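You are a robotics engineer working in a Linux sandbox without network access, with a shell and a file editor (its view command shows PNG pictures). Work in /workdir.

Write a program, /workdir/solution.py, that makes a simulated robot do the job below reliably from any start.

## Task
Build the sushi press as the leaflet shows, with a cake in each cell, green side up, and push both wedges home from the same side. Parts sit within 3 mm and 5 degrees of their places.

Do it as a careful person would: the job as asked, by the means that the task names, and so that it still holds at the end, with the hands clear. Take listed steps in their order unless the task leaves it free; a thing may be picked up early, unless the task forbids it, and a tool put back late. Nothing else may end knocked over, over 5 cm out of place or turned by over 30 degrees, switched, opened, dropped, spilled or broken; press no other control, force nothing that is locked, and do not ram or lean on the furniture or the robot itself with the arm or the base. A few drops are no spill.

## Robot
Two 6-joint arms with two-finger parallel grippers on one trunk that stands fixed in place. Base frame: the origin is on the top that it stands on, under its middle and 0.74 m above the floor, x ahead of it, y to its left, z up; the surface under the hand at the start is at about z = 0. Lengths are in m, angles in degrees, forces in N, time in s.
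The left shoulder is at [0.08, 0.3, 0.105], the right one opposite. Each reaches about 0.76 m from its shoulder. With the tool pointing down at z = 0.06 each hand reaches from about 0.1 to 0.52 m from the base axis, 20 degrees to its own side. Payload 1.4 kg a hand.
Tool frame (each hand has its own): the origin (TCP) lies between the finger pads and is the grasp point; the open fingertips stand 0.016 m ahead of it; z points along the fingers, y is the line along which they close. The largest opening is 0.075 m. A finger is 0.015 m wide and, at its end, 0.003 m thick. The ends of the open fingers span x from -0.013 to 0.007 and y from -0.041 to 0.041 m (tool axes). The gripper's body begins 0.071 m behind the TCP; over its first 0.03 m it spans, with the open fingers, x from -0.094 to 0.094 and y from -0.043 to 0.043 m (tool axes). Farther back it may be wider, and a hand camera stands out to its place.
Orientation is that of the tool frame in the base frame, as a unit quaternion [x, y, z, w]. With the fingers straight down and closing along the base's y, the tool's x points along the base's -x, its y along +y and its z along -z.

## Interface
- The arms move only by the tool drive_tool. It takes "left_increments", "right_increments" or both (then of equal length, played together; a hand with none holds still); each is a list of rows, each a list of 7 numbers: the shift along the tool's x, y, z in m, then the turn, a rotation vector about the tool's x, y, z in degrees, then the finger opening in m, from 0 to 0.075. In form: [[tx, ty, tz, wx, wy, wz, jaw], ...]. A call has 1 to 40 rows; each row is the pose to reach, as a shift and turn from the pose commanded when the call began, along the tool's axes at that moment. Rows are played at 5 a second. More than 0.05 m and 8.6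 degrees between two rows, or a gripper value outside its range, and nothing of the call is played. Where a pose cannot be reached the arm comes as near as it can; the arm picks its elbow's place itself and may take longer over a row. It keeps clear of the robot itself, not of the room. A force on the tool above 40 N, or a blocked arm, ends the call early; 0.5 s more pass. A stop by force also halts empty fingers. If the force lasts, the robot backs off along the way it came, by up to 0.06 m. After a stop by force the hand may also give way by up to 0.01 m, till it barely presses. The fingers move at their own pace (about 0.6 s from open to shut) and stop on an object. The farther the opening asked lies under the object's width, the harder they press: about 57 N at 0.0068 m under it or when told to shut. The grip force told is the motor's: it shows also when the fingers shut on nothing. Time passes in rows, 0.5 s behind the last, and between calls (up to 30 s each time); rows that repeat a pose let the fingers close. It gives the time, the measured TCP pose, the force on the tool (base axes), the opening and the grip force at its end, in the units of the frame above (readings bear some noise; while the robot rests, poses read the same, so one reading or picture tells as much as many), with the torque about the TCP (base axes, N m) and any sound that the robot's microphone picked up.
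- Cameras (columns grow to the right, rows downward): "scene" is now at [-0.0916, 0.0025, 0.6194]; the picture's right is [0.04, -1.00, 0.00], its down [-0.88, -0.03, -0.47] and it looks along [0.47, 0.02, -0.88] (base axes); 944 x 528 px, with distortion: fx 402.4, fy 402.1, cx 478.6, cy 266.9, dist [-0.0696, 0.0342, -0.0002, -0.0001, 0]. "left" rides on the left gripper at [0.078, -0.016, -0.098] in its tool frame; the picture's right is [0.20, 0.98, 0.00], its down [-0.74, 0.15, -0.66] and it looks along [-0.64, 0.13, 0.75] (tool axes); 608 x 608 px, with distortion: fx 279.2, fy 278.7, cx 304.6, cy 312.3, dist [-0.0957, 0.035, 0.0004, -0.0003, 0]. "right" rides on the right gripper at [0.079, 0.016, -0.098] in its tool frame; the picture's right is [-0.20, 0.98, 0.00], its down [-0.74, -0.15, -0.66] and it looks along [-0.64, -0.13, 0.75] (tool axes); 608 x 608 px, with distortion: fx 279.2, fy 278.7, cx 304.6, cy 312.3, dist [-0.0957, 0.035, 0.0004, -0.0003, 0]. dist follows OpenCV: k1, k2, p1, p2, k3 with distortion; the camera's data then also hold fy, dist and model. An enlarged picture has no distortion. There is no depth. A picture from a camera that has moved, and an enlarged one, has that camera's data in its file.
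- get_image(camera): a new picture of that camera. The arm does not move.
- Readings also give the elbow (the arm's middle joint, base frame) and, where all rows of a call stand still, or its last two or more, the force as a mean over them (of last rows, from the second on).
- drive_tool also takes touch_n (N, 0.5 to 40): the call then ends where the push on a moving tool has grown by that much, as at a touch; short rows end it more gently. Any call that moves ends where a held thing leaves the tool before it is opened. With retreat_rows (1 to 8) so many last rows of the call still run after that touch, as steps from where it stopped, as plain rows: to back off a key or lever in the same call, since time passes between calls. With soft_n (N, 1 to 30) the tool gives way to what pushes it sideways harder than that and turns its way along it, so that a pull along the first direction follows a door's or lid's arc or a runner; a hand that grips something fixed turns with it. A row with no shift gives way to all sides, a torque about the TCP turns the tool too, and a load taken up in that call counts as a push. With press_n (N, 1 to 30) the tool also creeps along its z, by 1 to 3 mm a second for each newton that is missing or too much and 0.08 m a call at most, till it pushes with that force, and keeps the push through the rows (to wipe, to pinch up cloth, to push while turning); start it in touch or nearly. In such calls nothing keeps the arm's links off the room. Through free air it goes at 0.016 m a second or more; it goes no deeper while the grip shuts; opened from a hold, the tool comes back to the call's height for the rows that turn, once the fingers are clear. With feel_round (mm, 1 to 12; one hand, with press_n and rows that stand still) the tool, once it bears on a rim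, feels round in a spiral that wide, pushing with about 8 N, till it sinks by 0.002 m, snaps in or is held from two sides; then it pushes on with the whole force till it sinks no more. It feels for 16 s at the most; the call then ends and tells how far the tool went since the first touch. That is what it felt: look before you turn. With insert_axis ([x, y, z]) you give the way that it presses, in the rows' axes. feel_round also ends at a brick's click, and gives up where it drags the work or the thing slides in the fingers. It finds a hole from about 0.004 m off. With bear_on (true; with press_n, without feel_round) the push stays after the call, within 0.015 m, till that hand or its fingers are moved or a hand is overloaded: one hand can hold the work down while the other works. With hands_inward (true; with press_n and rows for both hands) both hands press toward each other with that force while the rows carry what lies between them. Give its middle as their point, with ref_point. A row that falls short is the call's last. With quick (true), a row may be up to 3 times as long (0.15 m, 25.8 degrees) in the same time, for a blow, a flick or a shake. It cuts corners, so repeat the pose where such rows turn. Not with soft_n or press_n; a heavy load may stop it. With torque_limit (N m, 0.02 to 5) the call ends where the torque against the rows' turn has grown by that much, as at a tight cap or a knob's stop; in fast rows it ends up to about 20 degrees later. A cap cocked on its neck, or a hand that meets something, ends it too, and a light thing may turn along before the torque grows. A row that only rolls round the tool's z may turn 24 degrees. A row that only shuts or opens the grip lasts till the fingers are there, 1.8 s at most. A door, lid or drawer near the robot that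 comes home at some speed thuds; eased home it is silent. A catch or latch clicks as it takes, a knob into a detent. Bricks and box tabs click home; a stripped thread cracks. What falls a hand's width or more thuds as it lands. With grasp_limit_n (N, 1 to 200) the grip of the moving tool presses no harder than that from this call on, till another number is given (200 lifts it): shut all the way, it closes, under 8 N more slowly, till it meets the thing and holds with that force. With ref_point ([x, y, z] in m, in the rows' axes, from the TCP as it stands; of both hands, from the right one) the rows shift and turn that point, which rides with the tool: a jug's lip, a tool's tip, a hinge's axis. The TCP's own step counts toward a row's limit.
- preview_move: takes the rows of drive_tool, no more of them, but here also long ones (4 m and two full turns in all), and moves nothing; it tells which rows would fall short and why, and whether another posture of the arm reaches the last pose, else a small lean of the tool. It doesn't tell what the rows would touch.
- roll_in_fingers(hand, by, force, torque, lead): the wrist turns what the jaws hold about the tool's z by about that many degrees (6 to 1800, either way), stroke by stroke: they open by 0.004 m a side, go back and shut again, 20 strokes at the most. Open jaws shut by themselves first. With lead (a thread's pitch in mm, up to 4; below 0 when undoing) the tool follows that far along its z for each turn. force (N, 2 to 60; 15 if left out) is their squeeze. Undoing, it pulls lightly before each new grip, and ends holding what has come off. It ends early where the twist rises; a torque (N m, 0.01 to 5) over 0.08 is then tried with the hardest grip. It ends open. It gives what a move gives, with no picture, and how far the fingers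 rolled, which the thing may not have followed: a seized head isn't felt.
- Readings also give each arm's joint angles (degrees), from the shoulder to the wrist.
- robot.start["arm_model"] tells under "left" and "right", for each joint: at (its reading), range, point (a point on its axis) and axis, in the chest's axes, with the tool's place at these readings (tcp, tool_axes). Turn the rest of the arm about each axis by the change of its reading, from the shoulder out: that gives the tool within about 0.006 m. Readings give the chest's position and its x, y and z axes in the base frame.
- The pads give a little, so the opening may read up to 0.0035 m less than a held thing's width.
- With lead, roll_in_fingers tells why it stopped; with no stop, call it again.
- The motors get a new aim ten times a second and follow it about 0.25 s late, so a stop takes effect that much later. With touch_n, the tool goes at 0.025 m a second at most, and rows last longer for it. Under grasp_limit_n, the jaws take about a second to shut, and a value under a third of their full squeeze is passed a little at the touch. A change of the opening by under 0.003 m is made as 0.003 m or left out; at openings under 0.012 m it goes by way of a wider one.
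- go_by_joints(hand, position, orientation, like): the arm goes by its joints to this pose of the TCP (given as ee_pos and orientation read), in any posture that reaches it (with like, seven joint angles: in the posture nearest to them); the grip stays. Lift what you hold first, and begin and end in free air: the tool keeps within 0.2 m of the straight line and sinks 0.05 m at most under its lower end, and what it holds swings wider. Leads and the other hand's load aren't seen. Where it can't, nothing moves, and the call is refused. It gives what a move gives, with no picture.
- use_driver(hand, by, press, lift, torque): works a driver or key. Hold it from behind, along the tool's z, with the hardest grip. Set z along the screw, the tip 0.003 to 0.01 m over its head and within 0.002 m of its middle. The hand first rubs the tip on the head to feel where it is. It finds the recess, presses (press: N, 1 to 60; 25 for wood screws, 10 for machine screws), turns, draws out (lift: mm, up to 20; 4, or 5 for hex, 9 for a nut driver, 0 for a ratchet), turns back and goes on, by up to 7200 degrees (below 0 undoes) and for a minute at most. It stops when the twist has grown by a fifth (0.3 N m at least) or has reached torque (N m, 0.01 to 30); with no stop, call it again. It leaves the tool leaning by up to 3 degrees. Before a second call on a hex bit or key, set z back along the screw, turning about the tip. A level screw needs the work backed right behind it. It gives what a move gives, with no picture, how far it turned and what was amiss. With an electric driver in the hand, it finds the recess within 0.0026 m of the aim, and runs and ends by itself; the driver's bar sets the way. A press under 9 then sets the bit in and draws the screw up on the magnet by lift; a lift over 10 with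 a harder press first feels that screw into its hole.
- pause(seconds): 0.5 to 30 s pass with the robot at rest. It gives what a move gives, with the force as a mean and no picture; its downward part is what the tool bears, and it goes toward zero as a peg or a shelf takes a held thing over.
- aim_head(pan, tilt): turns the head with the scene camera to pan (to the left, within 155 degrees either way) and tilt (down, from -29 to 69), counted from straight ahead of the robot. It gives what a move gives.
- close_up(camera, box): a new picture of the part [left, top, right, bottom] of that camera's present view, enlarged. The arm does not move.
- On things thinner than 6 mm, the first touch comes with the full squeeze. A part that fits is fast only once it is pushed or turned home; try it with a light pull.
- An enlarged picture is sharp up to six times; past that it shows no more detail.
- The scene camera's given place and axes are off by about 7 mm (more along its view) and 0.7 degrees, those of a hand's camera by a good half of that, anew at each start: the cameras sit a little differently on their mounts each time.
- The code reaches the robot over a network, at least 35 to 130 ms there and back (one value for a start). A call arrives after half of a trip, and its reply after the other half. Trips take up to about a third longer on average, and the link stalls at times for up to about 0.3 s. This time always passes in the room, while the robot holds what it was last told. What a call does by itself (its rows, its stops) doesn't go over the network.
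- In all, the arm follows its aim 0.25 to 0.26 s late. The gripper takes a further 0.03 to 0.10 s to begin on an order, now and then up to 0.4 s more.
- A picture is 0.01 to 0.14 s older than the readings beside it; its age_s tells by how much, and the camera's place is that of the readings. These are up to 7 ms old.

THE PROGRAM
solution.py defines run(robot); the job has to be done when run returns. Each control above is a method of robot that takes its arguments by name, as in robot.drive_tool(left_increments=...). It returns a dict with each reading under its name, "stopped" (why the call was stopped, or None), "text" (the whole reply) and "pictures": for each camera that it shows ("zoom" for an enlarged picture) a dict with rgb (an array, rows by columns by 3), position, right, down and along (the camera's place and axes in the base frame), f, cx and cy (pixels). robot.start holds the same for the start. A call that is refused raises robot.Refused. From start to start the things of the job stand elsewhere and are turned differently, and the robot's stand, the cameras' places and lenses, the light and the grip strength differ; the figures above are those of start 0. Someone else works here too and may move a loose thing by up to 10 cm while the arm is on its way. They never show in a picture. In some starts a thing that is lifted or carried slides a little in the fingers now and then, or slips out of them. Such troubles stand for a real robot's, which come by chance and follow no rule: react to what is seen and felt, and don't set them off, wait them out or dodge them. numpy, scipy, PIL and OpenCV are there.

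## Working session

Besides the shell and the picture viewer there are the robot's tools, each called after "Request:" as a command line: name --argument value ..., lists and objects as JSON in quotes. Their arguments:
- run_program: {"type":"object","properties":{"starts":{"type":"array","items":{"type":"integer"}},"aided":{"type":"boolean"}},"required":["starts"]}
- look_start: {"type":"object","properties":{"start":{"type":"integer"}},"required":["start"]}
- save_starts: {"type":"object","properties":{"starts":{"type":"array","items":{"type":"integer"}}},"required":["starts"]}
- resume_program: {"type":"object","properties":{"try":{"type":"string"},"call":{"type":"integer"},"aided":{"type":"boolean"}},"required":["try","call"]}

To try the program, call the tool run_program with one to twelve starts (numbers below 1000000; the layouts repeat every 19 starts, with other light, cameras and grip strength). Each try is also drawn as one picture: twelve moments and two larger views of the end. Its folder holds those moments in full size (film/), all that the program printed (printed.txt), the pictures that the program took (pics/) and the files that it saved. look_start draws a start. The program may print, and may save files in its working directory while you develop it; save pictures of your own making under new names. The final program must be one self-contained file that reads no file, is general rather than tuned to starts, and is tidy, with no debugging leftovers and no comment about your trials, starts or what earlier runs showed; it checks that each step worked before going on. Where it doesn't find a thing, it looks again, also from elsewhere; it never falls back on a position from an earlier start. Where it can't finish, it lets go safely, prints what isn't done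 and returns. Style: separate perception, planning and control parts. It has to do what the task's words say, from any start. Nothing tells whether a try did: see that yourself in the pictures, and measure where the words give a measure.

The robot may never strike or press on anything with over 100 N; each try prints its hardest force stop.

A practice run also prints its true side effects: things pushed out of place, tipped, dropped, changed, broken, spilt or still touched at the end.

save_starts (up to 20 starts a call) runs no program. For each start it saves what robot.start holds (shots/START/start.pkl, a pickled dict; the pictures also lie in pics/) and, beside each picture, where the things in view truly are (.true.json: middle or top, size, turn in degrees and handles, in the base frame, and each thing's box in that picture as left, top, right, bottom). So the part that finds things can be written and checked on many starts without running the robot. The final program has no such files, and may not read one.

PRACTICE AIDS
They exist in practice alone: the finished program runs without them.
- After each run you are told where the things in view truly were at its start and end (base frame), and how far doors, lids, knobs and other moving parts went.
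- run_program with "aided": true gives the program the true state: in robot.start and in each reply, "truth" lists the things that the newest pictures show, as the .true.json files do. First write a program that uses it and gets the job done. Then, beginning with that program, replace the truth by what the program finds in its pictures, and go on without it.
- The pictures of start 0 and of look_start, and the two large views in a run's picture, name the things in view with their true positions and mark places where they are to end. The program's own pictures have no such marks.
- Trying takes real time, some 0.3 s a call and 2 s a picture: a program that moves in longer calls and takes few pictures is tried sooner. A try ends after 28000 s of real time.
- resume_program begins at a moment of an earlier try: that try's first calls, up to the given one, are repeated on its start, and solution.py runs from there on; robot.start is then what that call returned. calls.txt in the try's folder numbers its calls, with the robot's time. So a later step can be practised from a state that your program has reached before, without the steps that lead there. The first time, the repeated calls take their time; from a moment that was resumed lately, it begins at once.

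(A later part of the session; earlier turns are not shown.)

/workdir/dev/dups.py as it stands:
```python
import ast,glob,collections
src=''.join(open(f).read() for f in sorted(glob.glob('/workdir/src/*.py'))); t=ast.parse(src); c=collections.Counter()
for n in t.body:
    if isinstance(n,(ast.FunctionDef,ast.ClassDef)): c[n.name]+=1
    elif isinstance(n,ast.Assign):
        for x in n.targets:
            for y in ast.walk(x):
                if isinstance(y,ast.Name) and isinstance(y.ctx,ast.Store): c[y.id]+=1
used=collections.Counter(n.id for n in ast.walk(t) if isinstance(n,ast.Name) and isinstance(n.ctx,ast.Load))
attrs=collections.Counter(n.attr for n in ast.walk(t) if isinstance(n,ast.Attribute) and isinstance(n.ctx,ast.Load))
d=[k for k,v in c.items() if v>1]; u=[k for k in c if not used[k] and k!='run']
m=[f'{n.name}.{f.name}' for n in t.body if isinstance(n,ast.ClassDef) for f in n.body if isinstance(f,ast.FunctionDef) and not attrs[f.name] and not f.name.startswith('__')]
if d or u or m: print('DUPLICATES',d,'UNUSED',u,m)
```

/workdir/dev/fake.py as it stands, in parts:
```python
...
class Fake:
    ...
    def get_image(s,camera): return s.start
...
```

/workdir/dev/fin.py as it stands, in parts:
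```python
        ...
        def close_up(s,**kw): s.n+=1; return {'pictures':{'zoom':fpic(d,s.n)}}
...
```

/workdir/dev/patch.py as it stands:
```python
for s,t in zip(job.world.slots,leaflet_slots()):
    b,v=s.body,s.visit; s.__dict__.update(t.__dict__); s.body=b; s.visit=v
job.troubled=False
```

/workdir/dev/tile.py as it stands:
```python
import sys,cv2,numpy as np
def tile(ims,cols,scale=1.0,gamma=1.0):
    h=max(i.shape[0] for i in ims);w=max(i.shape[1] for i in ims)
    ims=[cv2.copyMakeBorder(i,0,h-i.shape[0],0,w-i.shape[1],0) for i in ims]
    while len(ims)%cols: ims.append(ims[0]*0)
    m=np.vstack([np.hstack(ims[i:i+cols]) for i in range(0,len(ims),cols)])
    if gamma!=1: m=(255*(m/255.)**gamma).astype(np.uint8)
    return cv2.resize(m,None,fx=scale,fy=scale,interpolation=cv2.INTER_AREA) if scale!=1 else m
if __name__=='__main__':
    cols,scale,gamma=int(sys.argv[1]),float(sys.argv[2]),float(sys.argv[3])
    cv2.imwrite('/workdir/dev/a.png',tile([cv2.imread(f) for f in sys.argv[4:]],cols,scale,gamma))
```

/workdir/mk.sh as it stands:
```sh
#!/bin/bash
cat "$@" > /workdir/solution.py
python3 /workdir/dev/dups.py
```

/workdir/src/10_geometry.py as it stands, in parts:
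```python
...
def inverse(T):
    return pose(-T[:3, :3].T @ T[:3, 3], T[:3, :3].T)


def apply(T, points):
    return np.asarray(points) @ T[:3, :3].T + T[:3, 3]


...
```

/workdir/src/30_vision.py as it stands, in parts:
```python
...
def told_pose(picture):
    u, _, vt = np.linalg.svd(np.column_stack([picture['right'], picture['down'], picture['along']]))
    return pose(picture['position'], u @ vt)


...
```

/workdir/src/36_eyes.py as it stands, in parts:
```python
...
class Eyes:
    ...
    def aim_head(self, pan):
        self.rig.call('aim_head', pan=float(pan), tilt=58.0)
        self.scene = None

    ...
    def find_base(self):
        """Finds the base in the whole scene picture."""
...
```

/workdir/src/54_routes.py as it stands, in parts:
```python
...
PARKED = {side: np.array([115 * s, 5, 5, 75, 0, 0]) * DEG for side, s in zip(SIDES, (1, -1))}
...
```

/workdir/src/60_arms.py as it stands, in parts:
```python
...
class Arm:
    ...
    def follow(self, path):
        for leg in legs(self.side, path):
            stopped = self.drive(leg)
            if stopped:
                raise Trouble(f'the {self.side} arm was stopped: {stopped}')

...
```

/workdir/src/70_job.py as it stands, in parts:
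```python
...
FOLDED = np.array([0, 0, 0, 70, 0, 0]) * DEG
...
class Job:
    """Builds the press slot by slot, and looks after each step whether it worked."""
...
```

```bash
cd /workdir; cat exp/e1.py | head -40; ls runs/002_start3 runs/002_start3/pics runs/003_start10/pics | head -80 | tr '\n' ' '; sed -n 1,20p src/24_shapes.py
```

```text
def run(robot):
    g=Rig(robot)
    for side in SIDES: print(joint_angles(side,g.read(side))/DEG, robot.start[side+'_joint angles'])
    g.head(0,35)
    sc=g.pic('scene')
    cam=sc['position']
    # gripper shown to the head camera from three sides
    c=np.array([0.36,0.0,0.33])
    view=unit(c-cam)
    zdir=-Y
    for name,ydir in (('side',view),('front',np.cross(view,Y)),('side2',-view),('back',-np.cross(view,Y))):
        for jaw in (0.075,):
            T=frame(c+np.array([0,-0.05,0]),zdir,ydir)
            q=joint_angles('left',T)
            print(name,q/DEG)
            if joint_margin(q)<0.01: continue
            g.joints('left',T)
            g.zoom('scene',box_of(sc,cube(c+[0,0.05,0],np.array([0.06,0.12,0.06]))),tag=name)
            g.path('left',[T]*4,jaw=0.0)
            g.zoom('scene',box_of(sc,cube(c+[0,0.05,0],np.array([0.06,0.12,0.06]))),tag=name+'_shut')
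            g.pic('left',tag='shut')
            g.path('left',[T]*4,jaw=0.075)
    g.pic('scene')
    g.save()
runs/002_start3: calls.txt film film.png printed.txt solution.py 

# ======================================================================================
# Perception: the shapes of the parts (mm; x along, y across, z up from the middle of the underside)
# ======================================================================================
SLAB_TOP, FLOOR_TOP, POST_X, POST_HALF, MORTISE, POST_SHOULDER = 22, 28, 122, (10, 8), (106.4, 123.3), 134.6
GROOVE_Y, END_WALL_X, DIVIDER_X, CELL_PITCH = 33, 86, 28, 56


def base_solids():
    (wide, deep), (low, high), root, neck = POST_HALF, MORTISE, SLAB_TOP - 0.6, FLOOR_TOP - 2
    solids = [block(both(120), both(40), (0, 2.7), ORANGE), block(both(139.6), both(57.6), (2.7, root), ORANGE),
              loft([(both(103.5), both(half), z) for half, z in ((27.2, root), (27.2, neck), (26.6, FLOOR_TOP))], PALE)]
    for s in (-1, 1):
        x, levels = s * POST_X, ((0, root), (0, neck), (0.8, FLOOR_TOP))
        solids += [loft([(both(103.5), (s * (38.7 + chamfer), s * 52), z) for chamfer, z in levels], ORANGE),
                   loft([((s * (103.7 + chamfer), s * 110), both(52), z) for chamfer, z in levels], ORANGE),
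                   block(both(wide, x), both(deep), (root, low), PALE),
                   block((x - wide, x - 4.7), both(deep), (low, high), PALE),
                   block((x + 4.7, x + wide), both(deep), (low, high), PALE),ls: cannot access 'runs/002_start3/pics': No such file or directory
ls: cannot access 'runs/003_start10/pics': No such file or directory
```

```bash
cd /workdir; cat > /tmp/probe.py <<'E'
def run(robot):
    job = Job(robot)
    job.sweep = lambda *a: None
    for arm in job.arms.values():
        arm.follow([arm.q, FOLDED, PARKED[arm.side]])
    job.eyes.aim_head(0)
    job.eyes.find_base()
    robot.aim_head(pan=0.0, tilt=40.0)
    p = robot.get_image(camera='scene')['pictures']['scene']
    job.eyes.lenses = dict(job.eyes.lenses, scene=p)
    T = told_pose(p)
    foot = job.world.home + (0.18, 0, 0)
    for s in (0.06, 0.15, 0.23):
        for y in (0.1, -0.1):
            c = foot + (0.5 * s, y, 0.866 * s)
            l = apply(inverse(T), c); u = l[:2] / l[2] * p['f'] + (p['cx'], p['cy'])
            robot.close_up(camera='scene', box=[int(u[0] - 78), int(u[1] - 44), int(u[0] + 78), int(u[1] + 44)])
E
./mk.sh src/*.py /tmp/probe.py
```

```text
(no output)
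```

Request:
run_program --starts '[1]' --aided true

```text
start 1: the program ran to its end; ended at 19 s after 14 calls; force stops 0; side effects: none; picture: runs/070_start1/film.png
truly, at the start (base frame, m): sushi press base middle [0.325, 0.01, 0.07], turned -90.0 degrees; long mould wall middle [0.22, 0.307, 0.03], turned -92.0 degrees; thick end wall middle [0.415, 0.505, 0.019], turned -35.0 degrees; thin divider middle [0.38, 0.331, 0.027], turned -2.0 degrees; long mould wall middle [0.278, 0.305, 0.03], turned -92.0 degrees; thick end wall middle [0.479, 0.363, 0.024], turned 174.0 degrees; thin divider middle [0.377, 0.271, 0.027], turned -2.0 degrees; knotweed sushi cake middle [0.215, 0.049, 0.015], turned 142.0 degrees; knotweed sushi cake middle [0.088, -0.145, 0.015], turned -53.0 degrees; knotweed sushi cake middle [0.239, -0.373, 0.023], turned -69.0 degrees; pressing lid middle [0.317, -0.224, 0.027], turned 51.0 degrees; cross bar middle [0.206, -0.491, 0.007], turned -162.0 degrees; wedge middle [0.463, -0.3, 0.018], turned -38.0 degrees; wedge middle [0.431, -0.103, 0.01], turned 165.0 degrees; sushi mould board middle [0.32, 0.303, 0.008], turned -92.0 degrees; sushi cake board middle [0.315, -0.292, 0.004], turned -90.0 degrees
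truly, at the end (base frame, m): sushi press base middle [0.325, 0.01, 0.07], turned -90.0 degrees; long mould wall middle [0.22, 0.307, 0.03], turned -92.0 degrees; thick end wall middle [0.415, 0.505, 0.019], turned -35.0 degrees; thin divider middle [0.38, 0.331, 0.027], turned -2.0 degrees; long mould wall middle [0.278, 0.305, 0.03], turned -92.0 degrees; thick end wall middle [0.479, 0.363, 0.024], turned 174.0 degrees; thin divider middle [0.377, 0.271, 0.027], turned -2.0 degrees; knotweed sushi cake middle [0.215, 0.049, 0.015], turned 142.0 degrees; knotweed sushi cake middle [0.088, -0.145, 0.015], turned -53.0 degrees; knotweed sushi cake middle [0.239, -0.373, 0.023], turned -69.0 degrees; pressing lid middle [0.317, -0.224, 0.027], turned 51.0 degrees; cross bar middle [0.206, -0.491, 0.007], turned -162.0 degrees; wedge middle [0.463, -0.3, 0.018], turned -38.0 degrees; wedge middle [0.431, -0.103, 0.01], turned 165.0 degrees; blue tea bowl middle [0.073, -0.688, 0.023], turned -90.0 degrees; side-handled teapot middle [0.028, -0.803, 0.031], turned -90.0 degrees
```

```bash
cd /workdir; cp final_068.txt solution.py; ls runs/070_start1/pics | tr '\n' ' '; python dev/tile.py 2 1.0 0.9 $(ls runs/070_start1/pics/*zoom.png | tail -6)
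```

```text
000_left.json 000_left.png 000_right.json 000_right.png 000_scene.json 000_scene.png 008_zoom.json 008_zoom.png 010_scene.json 010_scene.png 011_zoom.json 011_zoom.png 012_zoom.json 012_zoom.png 013_zoom.json 013_zoom.png 014_zoom.json 014_zoom.png 015_zoom.json 015_zoom.png 016_zoom.json 016_zoom.png 
```

View /workdir/dev/a.png

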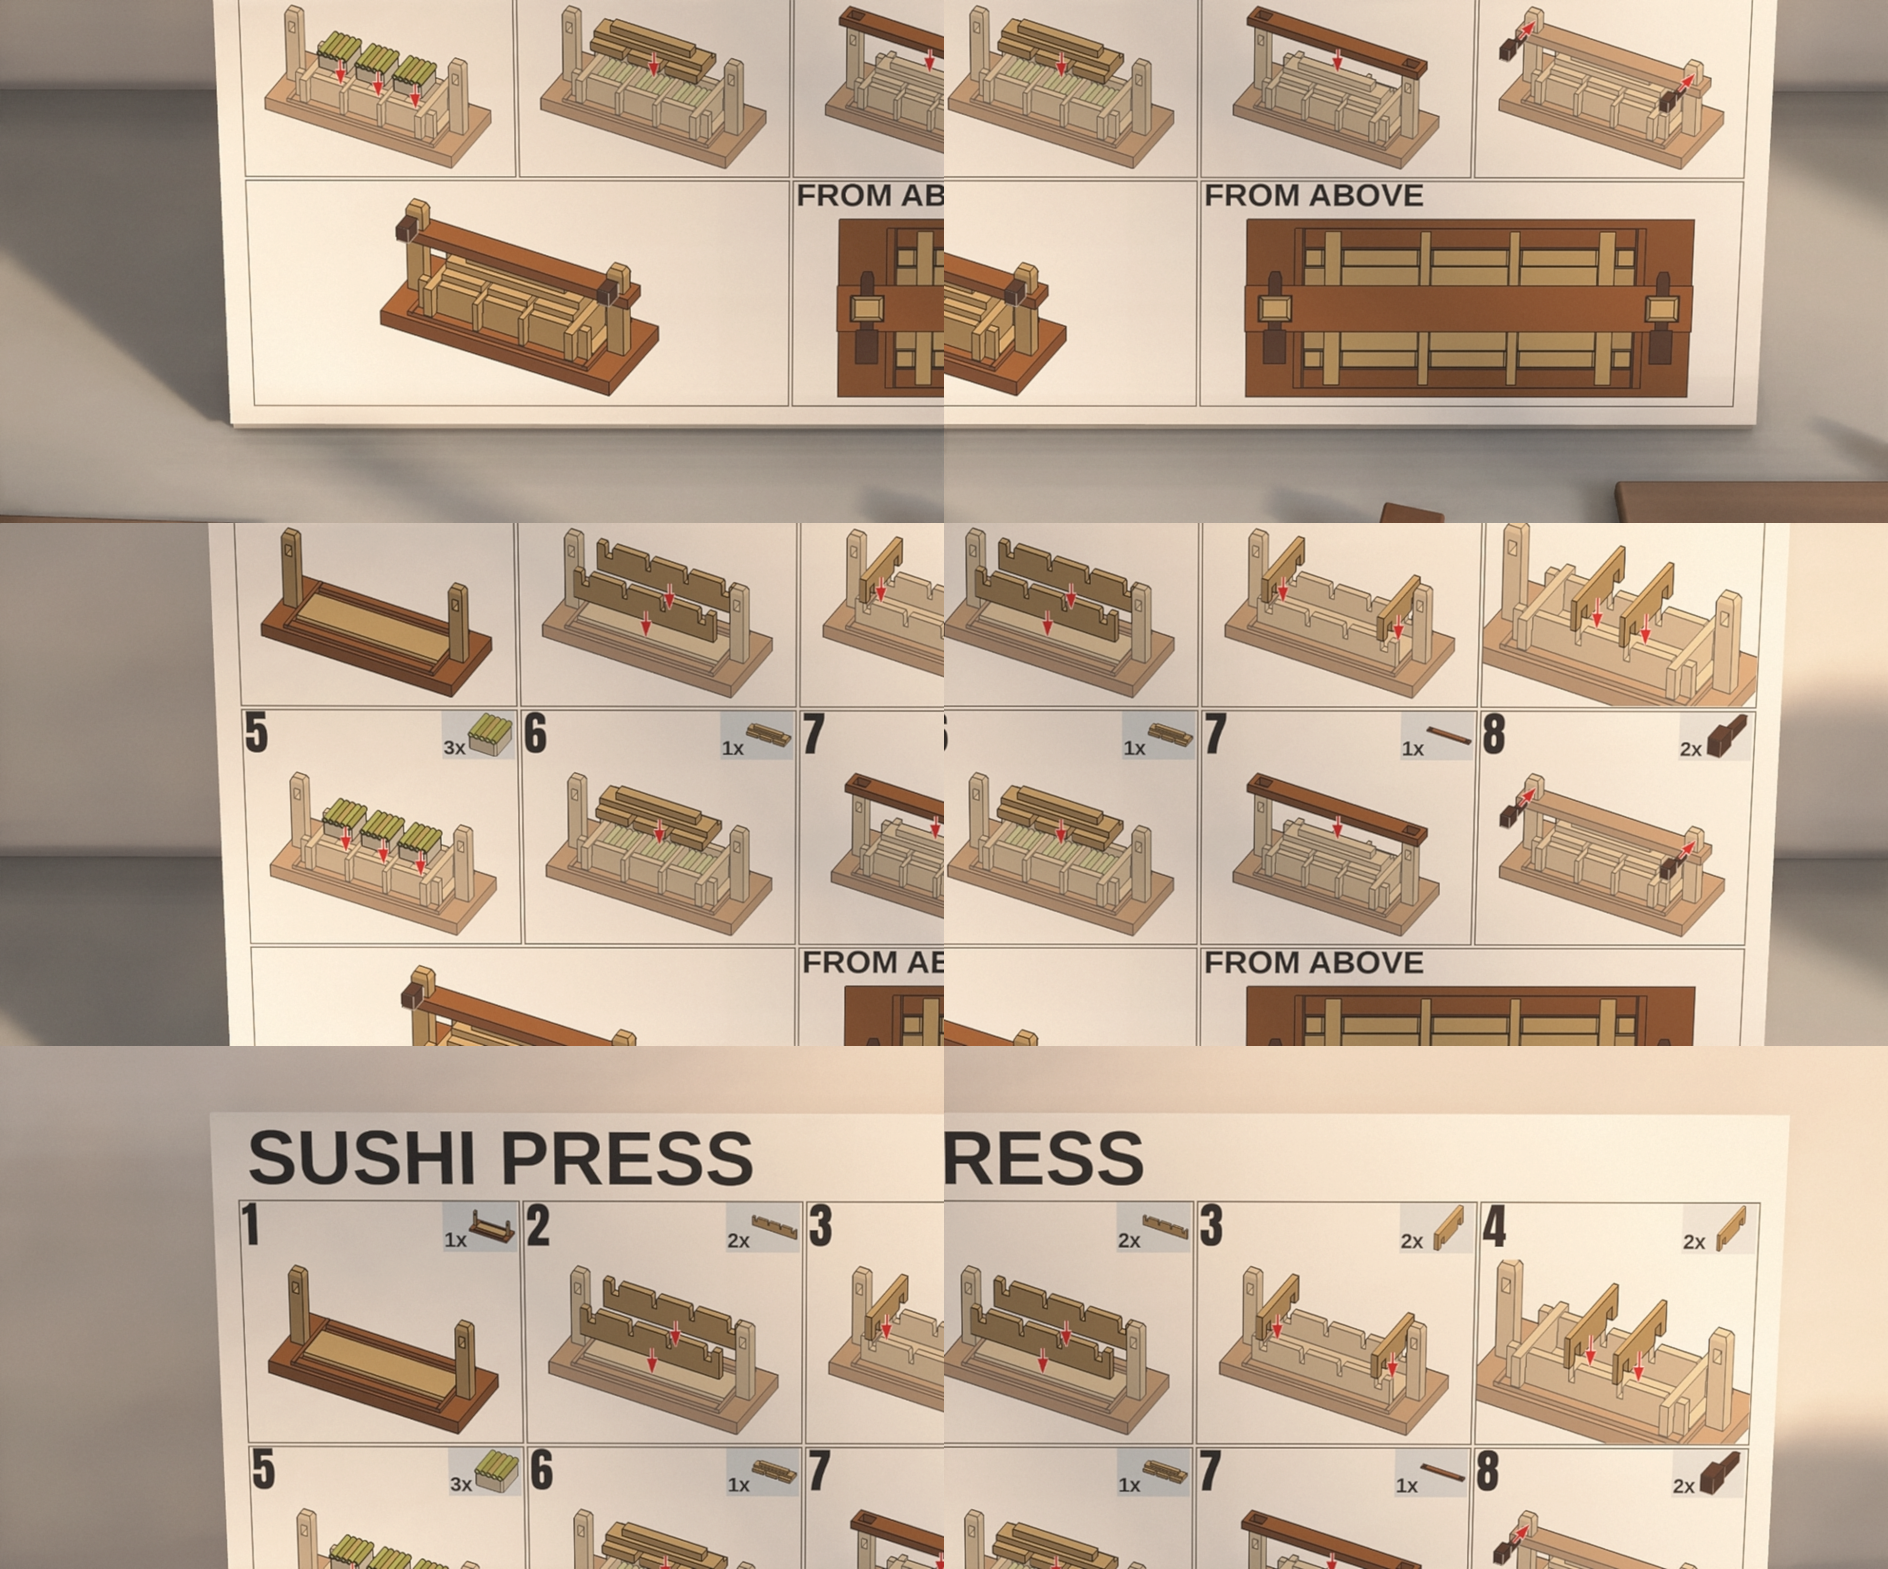

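```bash
cd /workdir; awk 'length>120' src/*.py; df -h /workdir | tail -1; du -sh runs; rm -rf runs/05[4-7]_*/calls.pkl runs/05[4-7]_*/pics runs/04*/calls.pkl 2>/dev/null; ./mk.sh src/*.py dev/tail.py; df -h /workdir | tail -1
```

```text
/dev/vda        252G   30G   52G  37% /
28G	runs
/dev/vda        252G   22G   60G  28% /
```

Request:
run_program --starts '[137,139,142,143,144,145,147,148,149,150,151,152]' --aided true

```text
start 137: the program ran to its end; ended at 1132 s after 630 calls; force stops 0; side effects: none; picture: runs/071_start137/film.png
truly, at the start (base frame, m): sushi press base middle [0.382, 0.0, 0.07], turned -92.0 degrees; long mould wall middle [0.274, 0.3, 0.03], turned -93.0 degrees; thick end wall middle [0.473, 0.186, 0.027], turned -157.0 degrees; thin divider middle [0.433, 0.321, 0.027], turned -3.0 degrees; long mould wall middle [0.332, 0.297, 0.03], turned -93.0 degrees; thick end wall middle [0.443, 0.49, 0.019], turned -34.0 degrees; thin divider middle [0.43, 0.261, 0.027], turned -3.0 degrees; knotweed sushi cake middle [0.25, -0.004, 0.015], turned -73.0 degrees; knotweed sushi cake middle [0.231, -0.471, 0.015], turned -109.0 degrees; knotweed sushi cake middle [0.495, -0.177, 0.023], turned 125.0 degrees; pressing lid middle [0.343, -0.254, 0.027], turned -90.0 degrees; cross bar middle [0.365, -0.4, 0.015], turned 0.0 degrees; wedge middle [0.165, -0.153, 0.01], turned 61.0 degrees; wedge middle [0.498, -0.262, 0.018], turned 64.0 degrees; sushi mould board middle [0.374, 0.295, 0.008], turned -93.0 degrees; sushi cake board middle [0.365, -0.292, 0.004], turned -90.0 degrees
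truly, at the end (base frame, m): sushi press base middle [0.382, 0.0, 0.07], turned -92.0 degrees; long mould wall middle [0.416, 0.0, 0.044], turned -92.0 degrees; thick end wall middle [0.379, -0.086, 0.047], turned -2.0 degrees; thin divider middle [0.382, -0.027, 0.047], turned -2.0 degrees; long mould wall middle [0.349, 0.002, 0.044], turned 88.0 degrees; thick end wall middle [0.386, 0.086, 0.047], turned -2.0 degrees; thin divider middle [0.384, 0.029, 0.047], turned -2.0 degrees; knotweed sushi cake middle [0.388, 0.058, 0.043], turned -92.0 degrees; knotweed sushi cake middle [0.384, 0.0, 0.043], turned -92.0 degrees; pressing lid middle [0.384, 0.001, 0.077], turned -92.0 degrees; cross bar middle [0.382, 0.0, 0.103], turned 88.0 degrees; wedge middle [0.372, -0.121, 0.12], turned -92.0 degrees; wedge middle [0.383, 0.122, 0.12], turned -91.0 degrees; blue tea bowl middle [0.027, -0.72, 0.023], turned -90.0 degrees; blue tea bowl middle [0.123, -0.688, 0.023], turned -90.0 degrees; side-handled teapot middle [0.078, -0.803, 0.031], turned -90.0 degrees
The near long wall does not sit in its place.
The near long wall stuck short of its place.
The right end wall stuck short of its place.
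The press is built.
JUDGE OK wedges 1.0 -1.5

start 139: the program ran to its end; ended at 1031 s after 584 calls; force stops 0; side effects: none; picture: runs/071_start139/film.png
truly, at the start (base frame, m): sushi press base middle [0.375, -0.04, 0.07], turned -90.0 degrees; long mould wall middle [0.285, 0.267, 0.03], turned -84.0 degrees; thick end wall middle [0.169, 0.342, 0.019], turned -130.0 degrees; thin divider middle [0.439, 0.313, 0.027], turned 6.0 degrees; long mould wall middle [0.343, 0.273, 0.03], turned -84.0 degrees; thick end wall middle [0.254, 0.054, 0.019], turned -90.0 degrees; thin divider middle [0.445, 0.253, 0.027], turned 6.0 degrees; knotweed sushi cake middle [0.141, -0.132, 0.015], turned -119.0 degrees; knotweed sushi cake middle [0.485, -0.258, 0.023], turned 176.0 degrees; knotweed sushi cake middle [0.263, -0.537, 0.015], turned -102.0 degrees; pressing lid middle [0.353, -0.298, 0.027], turned -91.0 degrees; cross bar middle [0.373, -0.445, 0.015], turned -1.0 degrees; wedge middle [0.265, -0.134, 0.01], turned 46.0 degrees; wedge middle [0.466, -0.123, 0.01], turned -177.0 degrees; sushi mould board middle [0.385, 0.277, 0.008], turned -84.0 degrees; sushi cake board middle [0.375, -0.337, 0.004], turned -91.0 degrees
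truly, at the end (base frame, m): sushi press base middle [0.375, -0.04, 0.07], turned -90.0 degrees; long mould wall middle [0.342, -0.04, 0.044], turned 90.0 degrees; thick end wall middle [0.375, 0.046, 0.047], turned 0.0 degrees; thin divider middle [0.374, -0.012, 0.047], turned 0.0 degrees; long mould wall middle [0.408, -0.04, 0.044], turned -90.0 degrees; thick end wall middle [0.375, -0.126, 0.047], turned 180.0 degrees; thin divider middle [0.374, -0.068, 0.047], turned 0.0 degrees; pressing lid middle [0.376, -0.041, 0.077], turned -90.0 degrees; cross bar middle [0.375, -0.04, 0.103], turned 90.0 degrees; wedge middle [0.37, -0.162, 0.12], turned -90.0 degrees; wedge middle [0.37, 0.082, 0.12], turned -89.0 degrees; blue tea bowl middle [0.027, -0.77, 0.023], turned -90.0 degrees; blue tea bowl middle [0.123, -0.738, 0.023], turned -90.0 degrees; side-handled teapot middle [0.078, -0.853, 0.031], turned -90.0 degrees; teapot lid middle [0.023, -0.955, 0.014], turned -90.0 degrees
The press is built.
JUDGE OK wedges -0.8 -0.8

start 142: the program ran to its end; ended at 1417 s after 754 calls; force stops 0; side effects: none; picture: runs/071_start142/film.png
truly, at the start (base frame, m): sushi press base middle [0.378, -0.033, 0.07], turned -97.0 degrees; long mould wall middle [0.266, 0.284, 0.03], turned -93.0 degrees; thick end wall middle [0.406, 0.435, 0.005], turned 175.0 degrees; thin divider middle [0.426, 0.305, 0.027], turned -3.0 degrees; long mould wall middle [0.324, 0.281, 0.03], turned -93.0 degrees; thick end wall middle [0.225, 0.064, 0.019], turned 21.0 degrees; thin divider middle [0.422, 0.245, 0.027], turned -3.0 degrees; knotweed sushi cake middle [0.255, -0.135, 0.015], turned 169.0 degrees; knotweed sushi cake middle [0.27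, -0.338, 0.023], turned 78.0 degrees; knotweed sushi cake middle [0.138, -0.141, 0.015], turned 126.0 degrees; pressing lid middle [0.351, -0.295, 0.027], turned -91.0 degrees; cross bar middle [0.304, -0.545, 0.007], turned -173.0 degrees; wedge middle [0.494, -0.29, 0.018], turned 95.0 degrees; wedge middle [0.464, -0.365, 0.018], turned 135.0 degrees; sushi mould board middle [0.366, 0.278, 0.008], turned -93.0 degrees; sushi cake board middle [0.372, -0.333, 0.004], turned -91.0 degrees
truly, at the end (base frame, m): sushi press base middle [0.378, -0.033, 0.07], turned -97.0 degrees; long mould wall middle [0.411, -0.036, 0.044], turned -97.0 degrees; thick end wall middle [0.389, 0.053, 0.047], turned -7.0 degrees; thin divider middle [0.375, -0.06, 0.047], turned -7.0 degrees; long mould wall middle [0.346, -0.028, 0.044], turned 83.0 degrees; thick end wall middle [0.368, -0.118, 0.047], turned -7.0 degrees; thin divider middle [0.382, -0.005, 0.047], turned -7.0 degrees; knotweed sushi cake middle [0.372, -0.088, 0.043], turned -97.0 degrees; knotweed sushi cake middle [0.378, -0.033, 0.043], turned 83.0 degrees; pressing lid middle [0.379, -0.032, 0.077], turned -97.0 degrees; cross bar middle [0.379, -0.033, 0.103], turned -97.0 degrees; wedge middle [0.389, 0.089, 0.12], turned -97.0 degrees; wedge middle [0.359, -0.153, 0.12], turned -97.0 degrees; blue tea bowl middle [0.027, -0.77, 0.023], turned -90.0 degrees; blue tea bowl middle [0.123, -0.738, 0.023], turned -90.0 degrees; side-handled teapot middle [0.078, -0.853, 0.031], turned -90.0 degrees
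The far long wall: the long wall has slipped from the fingers.
The far long wall: the fingers did not close on the long wall as they should.
The far long wall: the fingers did not close on the long wall as they should.
The left divider: the divider has slipped from the fingers.
The press is built.
JUDGE OK wedges 0.3 0.0

start 143: the program ran to its end; ended at 1065 s after 567 calls; force stops 0; side effects: none; picture: runs/071_start143/film.png
truly, at the start (base frame, m): sushi press base middle [0.375, -0.14, 0.07], turned -90.0 degrees; long mould wall middle [0.265, 0.162, 0.03], turned -90.0 degrees; thick end wall middle [0.346, 0.386, 0.019], turned -3.0 degrees; thin divider middle [0.423, 0.192, 0.027], turned 0.0 degrees; long mould wall middle [0.323, 0.162, 0.03], turned -90.0 degrees; thick end wall middle [0.238, 0.159, 0.027], turned 95.0 degrees; thin divider middle [0.423, 0.132, 0.027], turned 0.0 degrees; knotweed sushi cake middle [0.221, -0.068, 0.015], turned 37.0 degrees; knotweed sushi cake middle [0.207, -0.251, 0.015], turned 107.0 degrees; knotweed sushi cake middle [0.074, -0.467, 0.015], turned 22.0 degrees; pressing lid middle [0.343, -0.404, 0.027], turned -90.0 degrees; cross bar middle [0.48, -0.62, 0.007], turned -145.0 degrees; wedge middle [0.43, -0.395, 0.018], turned -105.0 degrees; wedge middle [0.53, -0.299, 0.007], turned -83.0 degrees; sushi mould board middle [0.365, 0.162, 0.008], turned -90.0 degrees; sushi cake board middle [0.365, -0.442, 0.004], turned -90.0 degrees
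truly, at the end (base frame, m): sushi press base middle [0.375, -0.14, 0.07], turned -90.0 degrees; long mould wall middle [0.342, -0.139, 0.044], turned -90.0 degrees; thick end wall middle [0.376, -0.054, 0.047], turned 0.0 degrees; thin divider middle [0.376, -0.111, 0.047], turned 0.0 degrees; long mould wall middle [0.408, -0.14, 0.044], turned -90.0 degrees; thick end wall middle [0.376, -0.226, 0.047], turned 0.0 degrees; thin divider middle [0.376, -0.168, 0.047], turned 0.0 degrees; pressing lid middle [0.376, -0.14, 0.077], turned -90.0 degrees; cross bar middle [0.375, -0.139, 0.103], turned -90.0 degrees; wedge middle [0.37, -0.262, 0.12], turned -90.0 degrees; wedge middle [0.37, -0.018, 0.12], turned -90.0 degrees; blue tea bowl middle [0.027, -0.87, 0.023], turned -90.0 degrees; blue tea bowl middle [0.123, -0.838, 0.023], turned -90.0 degrees; sushi cake board middle [0.365, -0.442, 0.004], turned -90.0 degrees
The press is built.
JUDGE OK wedges -0.8 -0.8

start 144: the program ran to its end; ended at 1075 s after 611 calls; force stops 0; side effects: none; picture: runs/071_start144/film.png
truly, at the start (base frame, m): sushi press base middle [0.375, 0.06, 0.07], turned -90.0 degrees; long mould wall middle [0.264, 0.355, 0.03], turned -91.0 degrees; thick end wall middle [0.34, 0.561, 0.019], turned -39.0 degrees; thin divider middle [0.423, 0.382, 0.027], turned -1.0 degrees; long mould wall middle [0.322, 0.354, 0.03], turned -91.0 degrees; thick end wall middle [0.48, 0.246, 0.027], turned 60.0 degrees; thin divider middle [0.422, 0.322, 0.027], turned -1.0 degrees; knotweed sushi cake middle [0.248, -0.108, 0.022], turned 16.0 degrees; knotweed sushi cake middle [0.219, 0.131, 0.015], turned 165.0 degrees; knotweed sushi cake middle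 [0.359, -0.459, 0.015], turned -170.0 degrees; pressing lid middle [0.346, -0.177, 0.027], turned -96.0 degrees; cross bar middle [0.365, -0.35, 0.015], turned 0.0 degrees; wedge middle [0.53, -0.266, 0.015], turned -46.0 degrees; wedge middle [0.429, -0.404, 0.01], turned -92.0 degrees; sushi cake board middle [0.365, -0.242, 0.004], turned -90.0 degrees; sushi mould board middle [0.364, 0.353, 0.008], turned -91.0 degrees
truly, at the end (base frame, m): sushi press base middle [0.375, 0.06, 0.07], turned -90.0 degrees; long mould wall middle [0.342, 0.061, 0.044], turned 90.0 degrees; thick end wall middle [0.375, 0.146, 0.047], turned 180.0 degrees; thin divider middle [0.375, 0.033, 0.047], turned 0.0 degrees; long mould wall middle [0.408, 0.061, 0.044], turned 90.0 degrees; thick end wall middle [0.375, -0.025, 0.047], turned 0.0 degrees; thin divider middle [0.375, 0.088, 0.047], turned 0.0 degrees; knotweed sushi cake middle [0.374, 0.061, 0.043], turned -90.0 degrees; knotweed sushi cake middle [0.373, 0.005, 0.043], turned -91.0 degrees; pressing lid middle [0.376, 0.06, 0.077], turned -90.0 degrees; cross bar middle [0.375, 0.06, 0.103], turned 90.0 degrees; wedge middle [0.371, 0.182, 0.12], turned -90.0 degrees; wedge middle [0.369, -0.062, 0.12], turned -91.0 degrees; blue tea bowl middle [0.027, -0.67, 0.023], turned -90.0 degrees; blue tea bowl middle [0.123, -0.638, 0.023], turned -90.0 degrees; side-handled teapot middle [0.078, -0.753, 0.031], turned -90.0 degrees
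The press is built.
JUDGE OK wedges 0.2 -1.8

start 145: the program ran to its end; ended at 1179 s after 689 calls; force stops 0; side effects: none; picture: runs/071_start145/film.png
truly, at the start (base frame, m): sushi press base middle [0.379, -0.094, 0.07], turned -77.0 degrees; long mould wall middle [0.291, 0.202, 0.03], turned -89.0 degrees; thick end wall middle [0.553, 0.247, 0.023], turned -138.0 degrees; thin divider middle [0.449, 0.235, 0.027], turned 1.0 degrees; long mould wall middle [0.349, 0.203, 0.03], turned -89.0 degrees; thick end wall middle [0.246, 0.007, 0.019], turned 118.0 degrees; thin divider middle [0.45, 0.175, 0.027], turned 1.0 degrees; knotweed sushi cake middle [0.209, -0.205, 0.015], turned 1.0 degrees; knotweed sushi cake middle [0.276, -0.379, 0.023], turned -92.0 degrees; knotweed sushi cake middle [0.426, -0.587, 0.015], turned 58.0 degrees; pressing lid middle [0.343, -0.354, 0.027], turned -90.0 degrees; cross bar middle [0.365, -0.5, 0.015], turned 0.0 degrees; wedge middle [0.419, -0.301, 0.018], turned 149.0 degrees; wedge middle [0.497, -0.272, 0.018], turned 172.0 degrees; sushi mould board middle [0.391, 0.204, 0.008], turned -89.0 degrees; sushi cake board middle [0.365, -0.392, 0.004], turned -90.0 degrees
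truly, at the end (base frame, m): sushi press base middle [0.379, -0.094, 0.07], turned -77.0 degrees; long mould wall middle [0.411, -0.086, 0.044], turned -77.0 degrees; thick end wall middle [0.359, -0.01, 0.047], turned -167.0 degrees; thin divider middle [0.372, -0.066, 0.047], turned 13.0 degrees; long mould wall middle [0.346, -0.101, 0.044], turned -77.0 degrees; thick end wall middle [0.399, -0.177, 0.047], turned 13.0 degrees; thin divider middle [0.385, -0.12, 0.047], turned 13.0 degrees; pressing lid middle [0.378, -0.093, 0.077], turned 103.0 degrees; cross bar middle [0.379, -0.094, 0.103], turned -77.0 degrees; wedge middle [0.402, -0.214, 0.12], turned -77.0 degrees; wedge middle [0.347, 0.024, 0.12], turned -76.0 degrees; blue tea bowl middle [0.027, -0.82, 0.023], turned -90.0 degrees; blue tea bowl middle [0.123, -0.788, 0.023], turned -90.0 degrees; side-handled teapot middle [0.078, -0.903, 0.031], turned -90.0 degrees
The near long wall stuck short of its place.
The left wedge stuck short of its place.
The press is built.
JUDGE OK wedges -0.4 -0.3

start 147: the program ran to its end; ended at 903 s after 522 calls; force stops 0; side effects: none; picture: runs/071_start147/film.png
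truly, at the start (base frame, m): sushi press base middle [0.375, -0.04, 0.07], turned -90.0 degrees; long mould wall middle [0.277, 0.247, 0.03], turned -87.0 degrees; thick end wall middle [0.421, 0.453, 0.019], turned 168.0 degrees; thin divider middle [0.433, 0.287, 0.027], turned 3.0 degrees; long mould wall middle [0.335, 0.251, 0.03], turned -87.0 degrees; thick end wall middle [0.154, 0.025, 0.019], turned 108.0 degrees; thin divider middle [0.436, 0.227, 0.027], turned 3.0 degrees; knotweed sushi cake middle [0.256, -0.085, 0.015], turned -19.0 degrees; knotweed sushi cake middle [0.22, -0.515, 0.019], turned -82.0 degrees; pressing lid middle [0.343, -0.333, 0.027], turned -96.0 degrees; cross bar middle [0.432, -0.534, 0.013], turned 9.0 degrees; wedge middle [0.254, 0.038, 0.01], turned -14.0 degrees; wedge middle [0.24, -0.347, 0.018], turned 13.0 degrees; sushi mould board middle [0.376, 0.254, 0.008], turned -87.0 degrees; sushi cake board middle [0.361, -0.373, 0.004], turned -96.0 degrees; sushi press leaflet middle [0.639, -0.04, 0.133], turned -90.0 degrees
truly, at the end (base frame, m): sushi press base middle [0.375, -0.04, 0.07], turned -90.0 degrees; long mould wall middle [0.408, -0.041, 0.044], turned -90.0 degrees; thick end wall middle [0.375, 0.046, 0.047], turned 180.0 degrees; thin divider middle [0.374, -0.069, 0.047], turned 0.0 degrees; long mould wall middle [0.342, -0.04, 0.044], turned 90.0 degrees; thick end wall middle [0.374, -0.127, 0.047], turned 0.0 degrees; thin divider middle [0.375, -0.013, 0.047], turned 0.0 degrees; pressing lid middle [0.374, -0.041, 0.077], turned -90.0 degrees; cross bar middle [0.375, -0.039, 0.103], turned 90.0 degrees; wedge middle [0.37, 0.082, 0.12], turned -90.0 degrees; wedge middle [0.37, -0.162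, 0.12], turned -90.0 degrees; blue tea bowl middle [0.027, -0.77, 0.023], turned -90.0 degrees; blue tea bowl middle [0.123, -0.738, 0.023], turned -90.0 degrees; side-handled teapot middle [0.078, -0.853, 0.031], turned -90.0 degrees
The press is built.
JUDGE OK wedges -0.8 -0.8

start 148: the program ran to its end; ended at 999 s after 564 calls; force stops 0; side effects: none; picture: runs/071_start148/film.png
truly, at the start (base frame, m): sushi press base middle [0.375, -0.04, 0.07], turned -90.0 degrees; long mould wall middle [0.273, 0.249, 0.03], turned -88.0 degrees; thick end wall middle [0.515, 0.387, 0.025], turned 3.0 degrees; thin divider middle [0.429, 0.285, 0.027], turned 2.0 degrees; long mould wall middle [0.331, 0.251, 0.03], turned -88.0 degrees; thick end wall middle [0.244, 0.051, 0.019], turned -149.0 degrees; thin divider middle [0.432, 0.225, 0.027], turned 2.0 degrees; knotweed sushi cake middle [0.231, -0.053, 0.015], turned 12.0 degrees; knotweed sushi cake middle [0.444, -0.399, 0.023], turned 81.0 degrees; knotweed sushi cake middle [0.159, -0.211, 0.019], turned -59.0 degrees; pressing lid middle [0.292, -0.258, 0.027], turned -24.0 degrees; cross bar middle [0.293, -0.537, 0.007], turned 4.0 degrees; wedge middle [0.49, -0.341, 0.016], turned -64.0 degrees; wedge middle [0.296, -0.41, 0.018], turned 75.0 degrees; sushi mould board middle [0.373, 0.253, 0.008], turned -88.0 degrees; sushi cake board middle [0.327, -0.34, 0.004], turned -93.0 degrees
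truly, at the end (base frame, m): sushi press base middle [0.375, -0.04, 0.07], turned -90.0 degrees; long mould wall middle [0.342, -0.04, 0.044], turned -90.0 degrees; thick end wall middle [0.375, 0.046, 0.047], turned 0.0 degrees; thin divider middle [0.375, -0.068, 0.047], turned 0.0 degrees; long mould wall middle [0.408, -0.04, 0.044], turned -90.0 degrees; thick end wall middle [0.375, -0.126, 0.047], turned 180.0 degrees; thin divider middle [0.376, -0.012, 0.047], turned 0.0 degrees; pressing lid middle [0.376, -0.039, 0.077], turned 90.0 degrees; cross bar middle [0.375, -0.04, 0.103], turned 90.0 degrees; wedge middle [0.371, 0.082, 0.12], turned -90.0 degrees; wedge middle [0.37, -0.162, 0.12], turned -90.0 degrees; blue tea bowl middle [0.027, -0.77, 0.023], turned -90.0 degrees; blue tea bowl middle [0.123, -0.738, 0.023], turned -90.0 degrees; side-handled teapot middle [0.078, -0.853, 0.031], turned -90.0 degrees; teapot lid middle [0.023, -0.955, 0.014], turned -90.0 degrees; ringed tea tray middle [0.25, -0.845, 0.006], turned -90.0 degrees
The press is built.
JUDGE OK wedges 0.2 -0.8

start 149: the program ran to its end; ended at 1096 s after 605 calls; force stops 0; side effects: none; picture: runs/071_start149/film.png
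truly, at the start (base frame, m): sushi press base middle [0.327, -0.038, 0.07], turned -89.0 degrees; long mould wall middle [0.229, 0.27, 0.03], turned -88.0 degrees; thick end wall middle [0.344, 0.421, 0.025], turned -76.0 degrees; thin divider middle [0.386, 0.306, 0.027], turned 2.0 degrees; long mould wall middle [0.287, 0.272, 0.03], turned -88.0 degrees; thick end wall middle [0.216, -0.077, 0.019], turned -75.0 degrees; thin divider middle [0.388, 0.246, 0.027], turned 2.0 degrees; knotweed sushi cake middle [0.435, -0.195, 0.02], turned 161.0 degrees; knotweed sushi cake middle [0.105, -0.161, 0.015], turned -133.0 degrees; knotweed sushi cake middle [0.383, -0.27, 0.023], turned 2.0 degrees; pressing lid middle [0.299, -0.33, 0.027], turned -104.0 degrees; cross bar middle [0.315, -0.45, 0.015], turned 0.0 degrees; wedge middle [0.295, -0.53, 0.01], turned -80.0 degrees; wedge middle [0.068, -0.463, 0.01], turned 61.0 degrees; sushi mould board middle [0.329, 0.273, 0.008], turned -88.0 degrees; sushi cake board middle [0.315, -0.342, 0.004], turned -90.0 degrees
truly, at the end (base frame, m): sushi press base middle [0.327, -0.038, 0.07], turned -89.0 degrees; long mould wall middle [0.361, -0.037, 0.044], turned -89.0 degrees; thick end wall middle [0.326, 0.048, 0.047], turned -179.0 degrees; thin divider middle [0.328, -0.066, 0.047], turned 1.0 degrees; long mould wall middle [0.295, -0.038, 0.044], turned 91.0 degrees; thick end wall middle [0.329, -0.124, 0.047], turned -179.0 degrees; thin divider middle [0.327, -0.009, 0.047], turned 1.0 degrees; pressing lid middle [0.327, -0.037, 0.077], turned -89.0 degrees; cross bar middle [0.328, -0.038, 0.103], turned 91.0 degrees; wedge middle [0.325, -0.16, 0.12], turned -89.0 degrees; wedge middle [0.32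, 0.083, 0.12], turned -89.0 degrees; blue tea bowl middle [0.073, -0.738, 0.023], turned -90.0 degrees; blue tea bowl middle [-0.023, -0.77, 0.023], turned -90.0 degrees; side-handled teapot middle [0.028, -0.853, 0.031], turned -90.0 degrees; ringed tea tray middle [0.2, -0.845, 0.006], turned -90.0 degrees; sushi cake board middle [0.315, -0.342, 0.004], turned -90.0 degrees
The bar: the bar has slipped from the fingers.
The press is built.
JUDGE FAIL bar [ 0.  1. -0.] t180 wedges -0.6 0.1

start 150: the program ran to its end; ended at 1385 s after 733 calls; force stops 0; side effects: none; picture: runs/071_start150/film.png
truly, at the start (base frame, m): sushi press base middle [0.328, -0.036, 0.07], turned -89.0 degrees; long mould wall middle [0.225, 0.268, 0.03], turned -91.0 degrees; thick end wall middle [0.442, 0.371, 0.027], turned 118.0 degrees; thin divider middle [0.384, 0.294, 0.027], turned -1.0 degrees; long mould wall middle [0.283, 0.267, 0.03], turned -91.0 degrees; thick end wall middle [0.303, 0.442, 0.005], turned -144.0 degrees; thin divider middle [0.383, 0.234, 0.027], turned -1.0 degrees; knotweed sushi cake middle [0.138, -0.232, 0.019], turned -30.0 degrees; knotweed sushi cake middle [0.209, -0.129, 0.015], turned 133.0 degrees; knotweed sushi cake middle [0.428, -0.227, 0.023], turned -101.0 degrees; pressing lid middle [0.293, -0.304, 0.027], turned -90.0 degrees; cross bar middle [0.315, -0.45, 0.015], turned 0.0 degrees; wedge middle [0.289, -0.515, 0.01], turned -106.0 degrees; wedge middle [0.465, -0.354, 0.018], turned -152.0 degrees; sushi cake board middle [0.315, -0.342, 0.004], turned -90.0 degrees; sushi mould board middle [0.325, 0.266, 0.008], turned -91.0 degrees
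truly, at the end (base frame, m): sushi press base middle [0.328, -0.036, 0.07], turned -89.0 degrees; long mould wall middle [0.295, -0.037, 0.044], turned 91.0 degrees; thick end wall middle [0.326, 0.05, 0.047], turned 1.0 degrees; thin divider middle [0.328, -0.065, 0.047], turned 1.0 degrees; long mould wall middle [0.361, -0.036, 0.044], turned -89.0 degrees; thick end wall middle [0.329, -0.123, 0.047], turned 1.0 degrees; thin divider middle [0.327, -0.009, 0.047], turned 1.0 degrees; knotweed sushi cake middle [0.326, 0.018, 0.043], turned -89.0 degrees; knotweed sushi cake middle [0.328, -0.037, 0.043], turned -90.0 degrees; pressing lid middle [0.329, -0.038, 0.077], turned -89.0 degrees; cross bar middle [0.328, -0.036, 0.103], turned 91.0 degrees; wedge middle [0.325, -0.158, 0.12], turned -90.0 degrees; wedge middle [0.322, 0.085, 0.12], turned -90.0 degrees; blue tea bowl middle [0.073, -0.738, 0.023], turned -90.0 degrees; side-handled teapot middle [0.028, -0.853, 0.031], turned -90.0 degrees; sushi cake board middle [0.315, -0.342, 0.004], turned -90.0 degrees
The right cake: the fingers met something on their way to the cake.
The right cake: the fingers met something on their way to the cake.
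The press is built.
JUDGE OK wedges 0.4 -0.9

start 151: the program ran to its end; ended at 1045 s after 582 calls; force stops 0; side effects: none; picture: runs/071_start151/film.png
truly, at the start (base frame, m): sushi press base middle [0.377, -0.033, 0.07], turned -87.0 degrees; long mould wall middle [0.266, 0.296, 0.03], turned -93.0 degrees; thick end wall middle [0.432, 0.404, 0.027], turned 1.0 degrees; thin divider middle [0.426, 0.316, 0.027], turned -3.0 degrees; long mould wall middle [0.324, 0.292, 0.03], turned -93.0 degrees; thick end wall middle [0.487, 0.118, 0.023], turned -77.0 degrees; thin divider middle [0.422, 0.257, 0.027], turned -3.0 degrees; knotweed sushi cake middle [0.201, -0.101, 0.015], turned -82.0 degrees; knotweed sushi cake middle [0.257, -0.326, 0.023], turned -92.0 degrees; knotweed sushi cake middle [0.147, -0.191, 0.015], turned 143.0 degrees; pressing lid middle [0.343, -0.304, 0.027], turned -90.0 degrees; cross bar middle [0.279, -0.519, 0.007], turned 155.0 degrees; wedge middle [0.486, -0.136, 0.01], turned 54.0 degrees; wedge middle [0.473, -0.347, 0.018], turned -123.0 degrees; sushi mould board middle [0.366, 0.29, 0.008], turned -93.0 degrees; sushi cake board middle [0.365, -0.342, 0.004], turned -90.0 degrees
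truly, at the end (base frame, m): sushi press base middle [0.377, -0.033, 0.07], turned -87.0 degrees; long mould wall middle [0.41, -0.031, 0.044], turned -87.0 degrees; thick end wall middle [0.373, 0.054, 0.047], turned 3.0 degrees; thin divider middle [0.376, -0.005, 0.047], turned 3.0 degrees; long mould wall middle [0.345, -0.034, 0.044], turned 93.0 degrees; thick end wall middle [0.382, -0.119, 0.047], turned 3.0 degrees; thin divider middle [0.379, -0.061, 0.047], turned 3.0 degrees; pressing lid middle [0.378, -0.032, 0.077], turned -87.0 degrees; cross bar middle [0.377, -0.033, 0.103], turned -87.0 degrees; wedge middle [0.367, 0.088, 0.12], turned -87.0 degrees; wedge middle [0.379, -0.154, 0.12], turned -87.0 degrees; blue tea bowl middle [0.027, -0.77, 0.023], turned -90.0 degrees; blue tea bowl middle [0.123, -0.738, 0.023], turned -90.0 degrees; side-handled teapot middle [0.078, -0.853, 0.031], turned -90.0 degrees; ringed tea tray middle [0.25, -0.845, 0.006], turned -90.0 degrees
The press is built.
JUDGE OK wedges 0.6 -0.1

start 152: the program ran to its end; ended at 1342 s after 673 calls; force stops 0; side effects: none; picture: runs/071_start152/film.png
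truly, at the start (base frame, m): sushi press base middle [0.328, 0.007, 0.07], turned -85.0 degrees; long mould wall middle [0.208, 0.323, 0.03], turned -89.0 degrees; thick end wall middle [0.151, 0.34, 0.005], turned -98.0 degrees; thin divider middle [0.366, 0.355, 0.027], turned 1.0 degrees; long mould wall middle [0.266, 0.324, 0.03], turned -89.0 degrees; thick end wall middle [0.505, 0.342, 0.019], turned 73.0 degrees; thin divider middle [0.367, 0.295, 0.027], turned 1.0 degrees; knotweed sushi cake middle [0.211, -0.082, 0.015], turned -108.0 degrees; knotweed sushi cake middle [0.177, -0.329, 0.023], turned -164.0 degrees; knotweed sushi cake middle [0.228, -0.48, 0.015], turned 92.0 degrees; pressing lid middle [0.301, -0.252, 0.027], turned -92.0 degrees; cross bar middle [0.318, -0.399, 0.015], turned -2.0 degrees; wedge middle [0.438, -0.075, 0.01], turned 171.0 degrees; wedge middle [0.232, -0.2, 0.018], turned 128.0 degrees; sushi cake board middle [0.322, -0.291, 0.004], turned -92.0 degrees; sushi mould board middle [0.308, 0.325, 0.008], turned -89.0 degrees
truly, at the end (base frame, m): sushi press base middle [0.328, 0.007, 0.07], turned -85.0 degrees; long mould wall middle [0.295, 0.005, 0.044], turned 95.0 degrees; thick end wall middle [0.336, -0.078, 0.047], turned 5.0 degrees; thin divider middle [0.325, 0.036, 0.047], turned 5.0 degrees; long mould wall middle [0.361, 0.011, 0.044], turned 95.0 degrees; thick end wall middle [0.32, 0.093, 0.047], turned 5.0 degrees; thin divider middle [0.33, -0.02, 0.047], turned 5.0 degrees; knotweed sushi cake middle [0.334, -0.047, 0.043], turned 95.0 degrees; knotweed sushi cake middle [0.327, 0.008, 0.043], turned 95.0 degrees; pressing lid middle [0.328, 0.008, 0.077], turned -85.0 degrees; cross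 bar middle [0.328, 0.007, 0.103], turned 95.0 degrees; wedge middle [0.313, 0.128, 0.12], turned -85.0 degrees; wedge middle [0.334, -0.115, 0.12], turned -85.0 degrees; blue tea bowl middle [-0.023, -0.72, 0.023], turned -90.0 degrees; blue tea bowl middle [0.073, -0.688, 0.023], turned -90.0 degrees; side-handled teapot middle [0.028, -0.803, 0.031], turned -90.0 degrees
The right end wall: the end wall has slipped from the fingers.
The middle cake: the fingers met something on their way to the cake.
The press is built.
JUDGE OK wedges -0.1 -0.4
```

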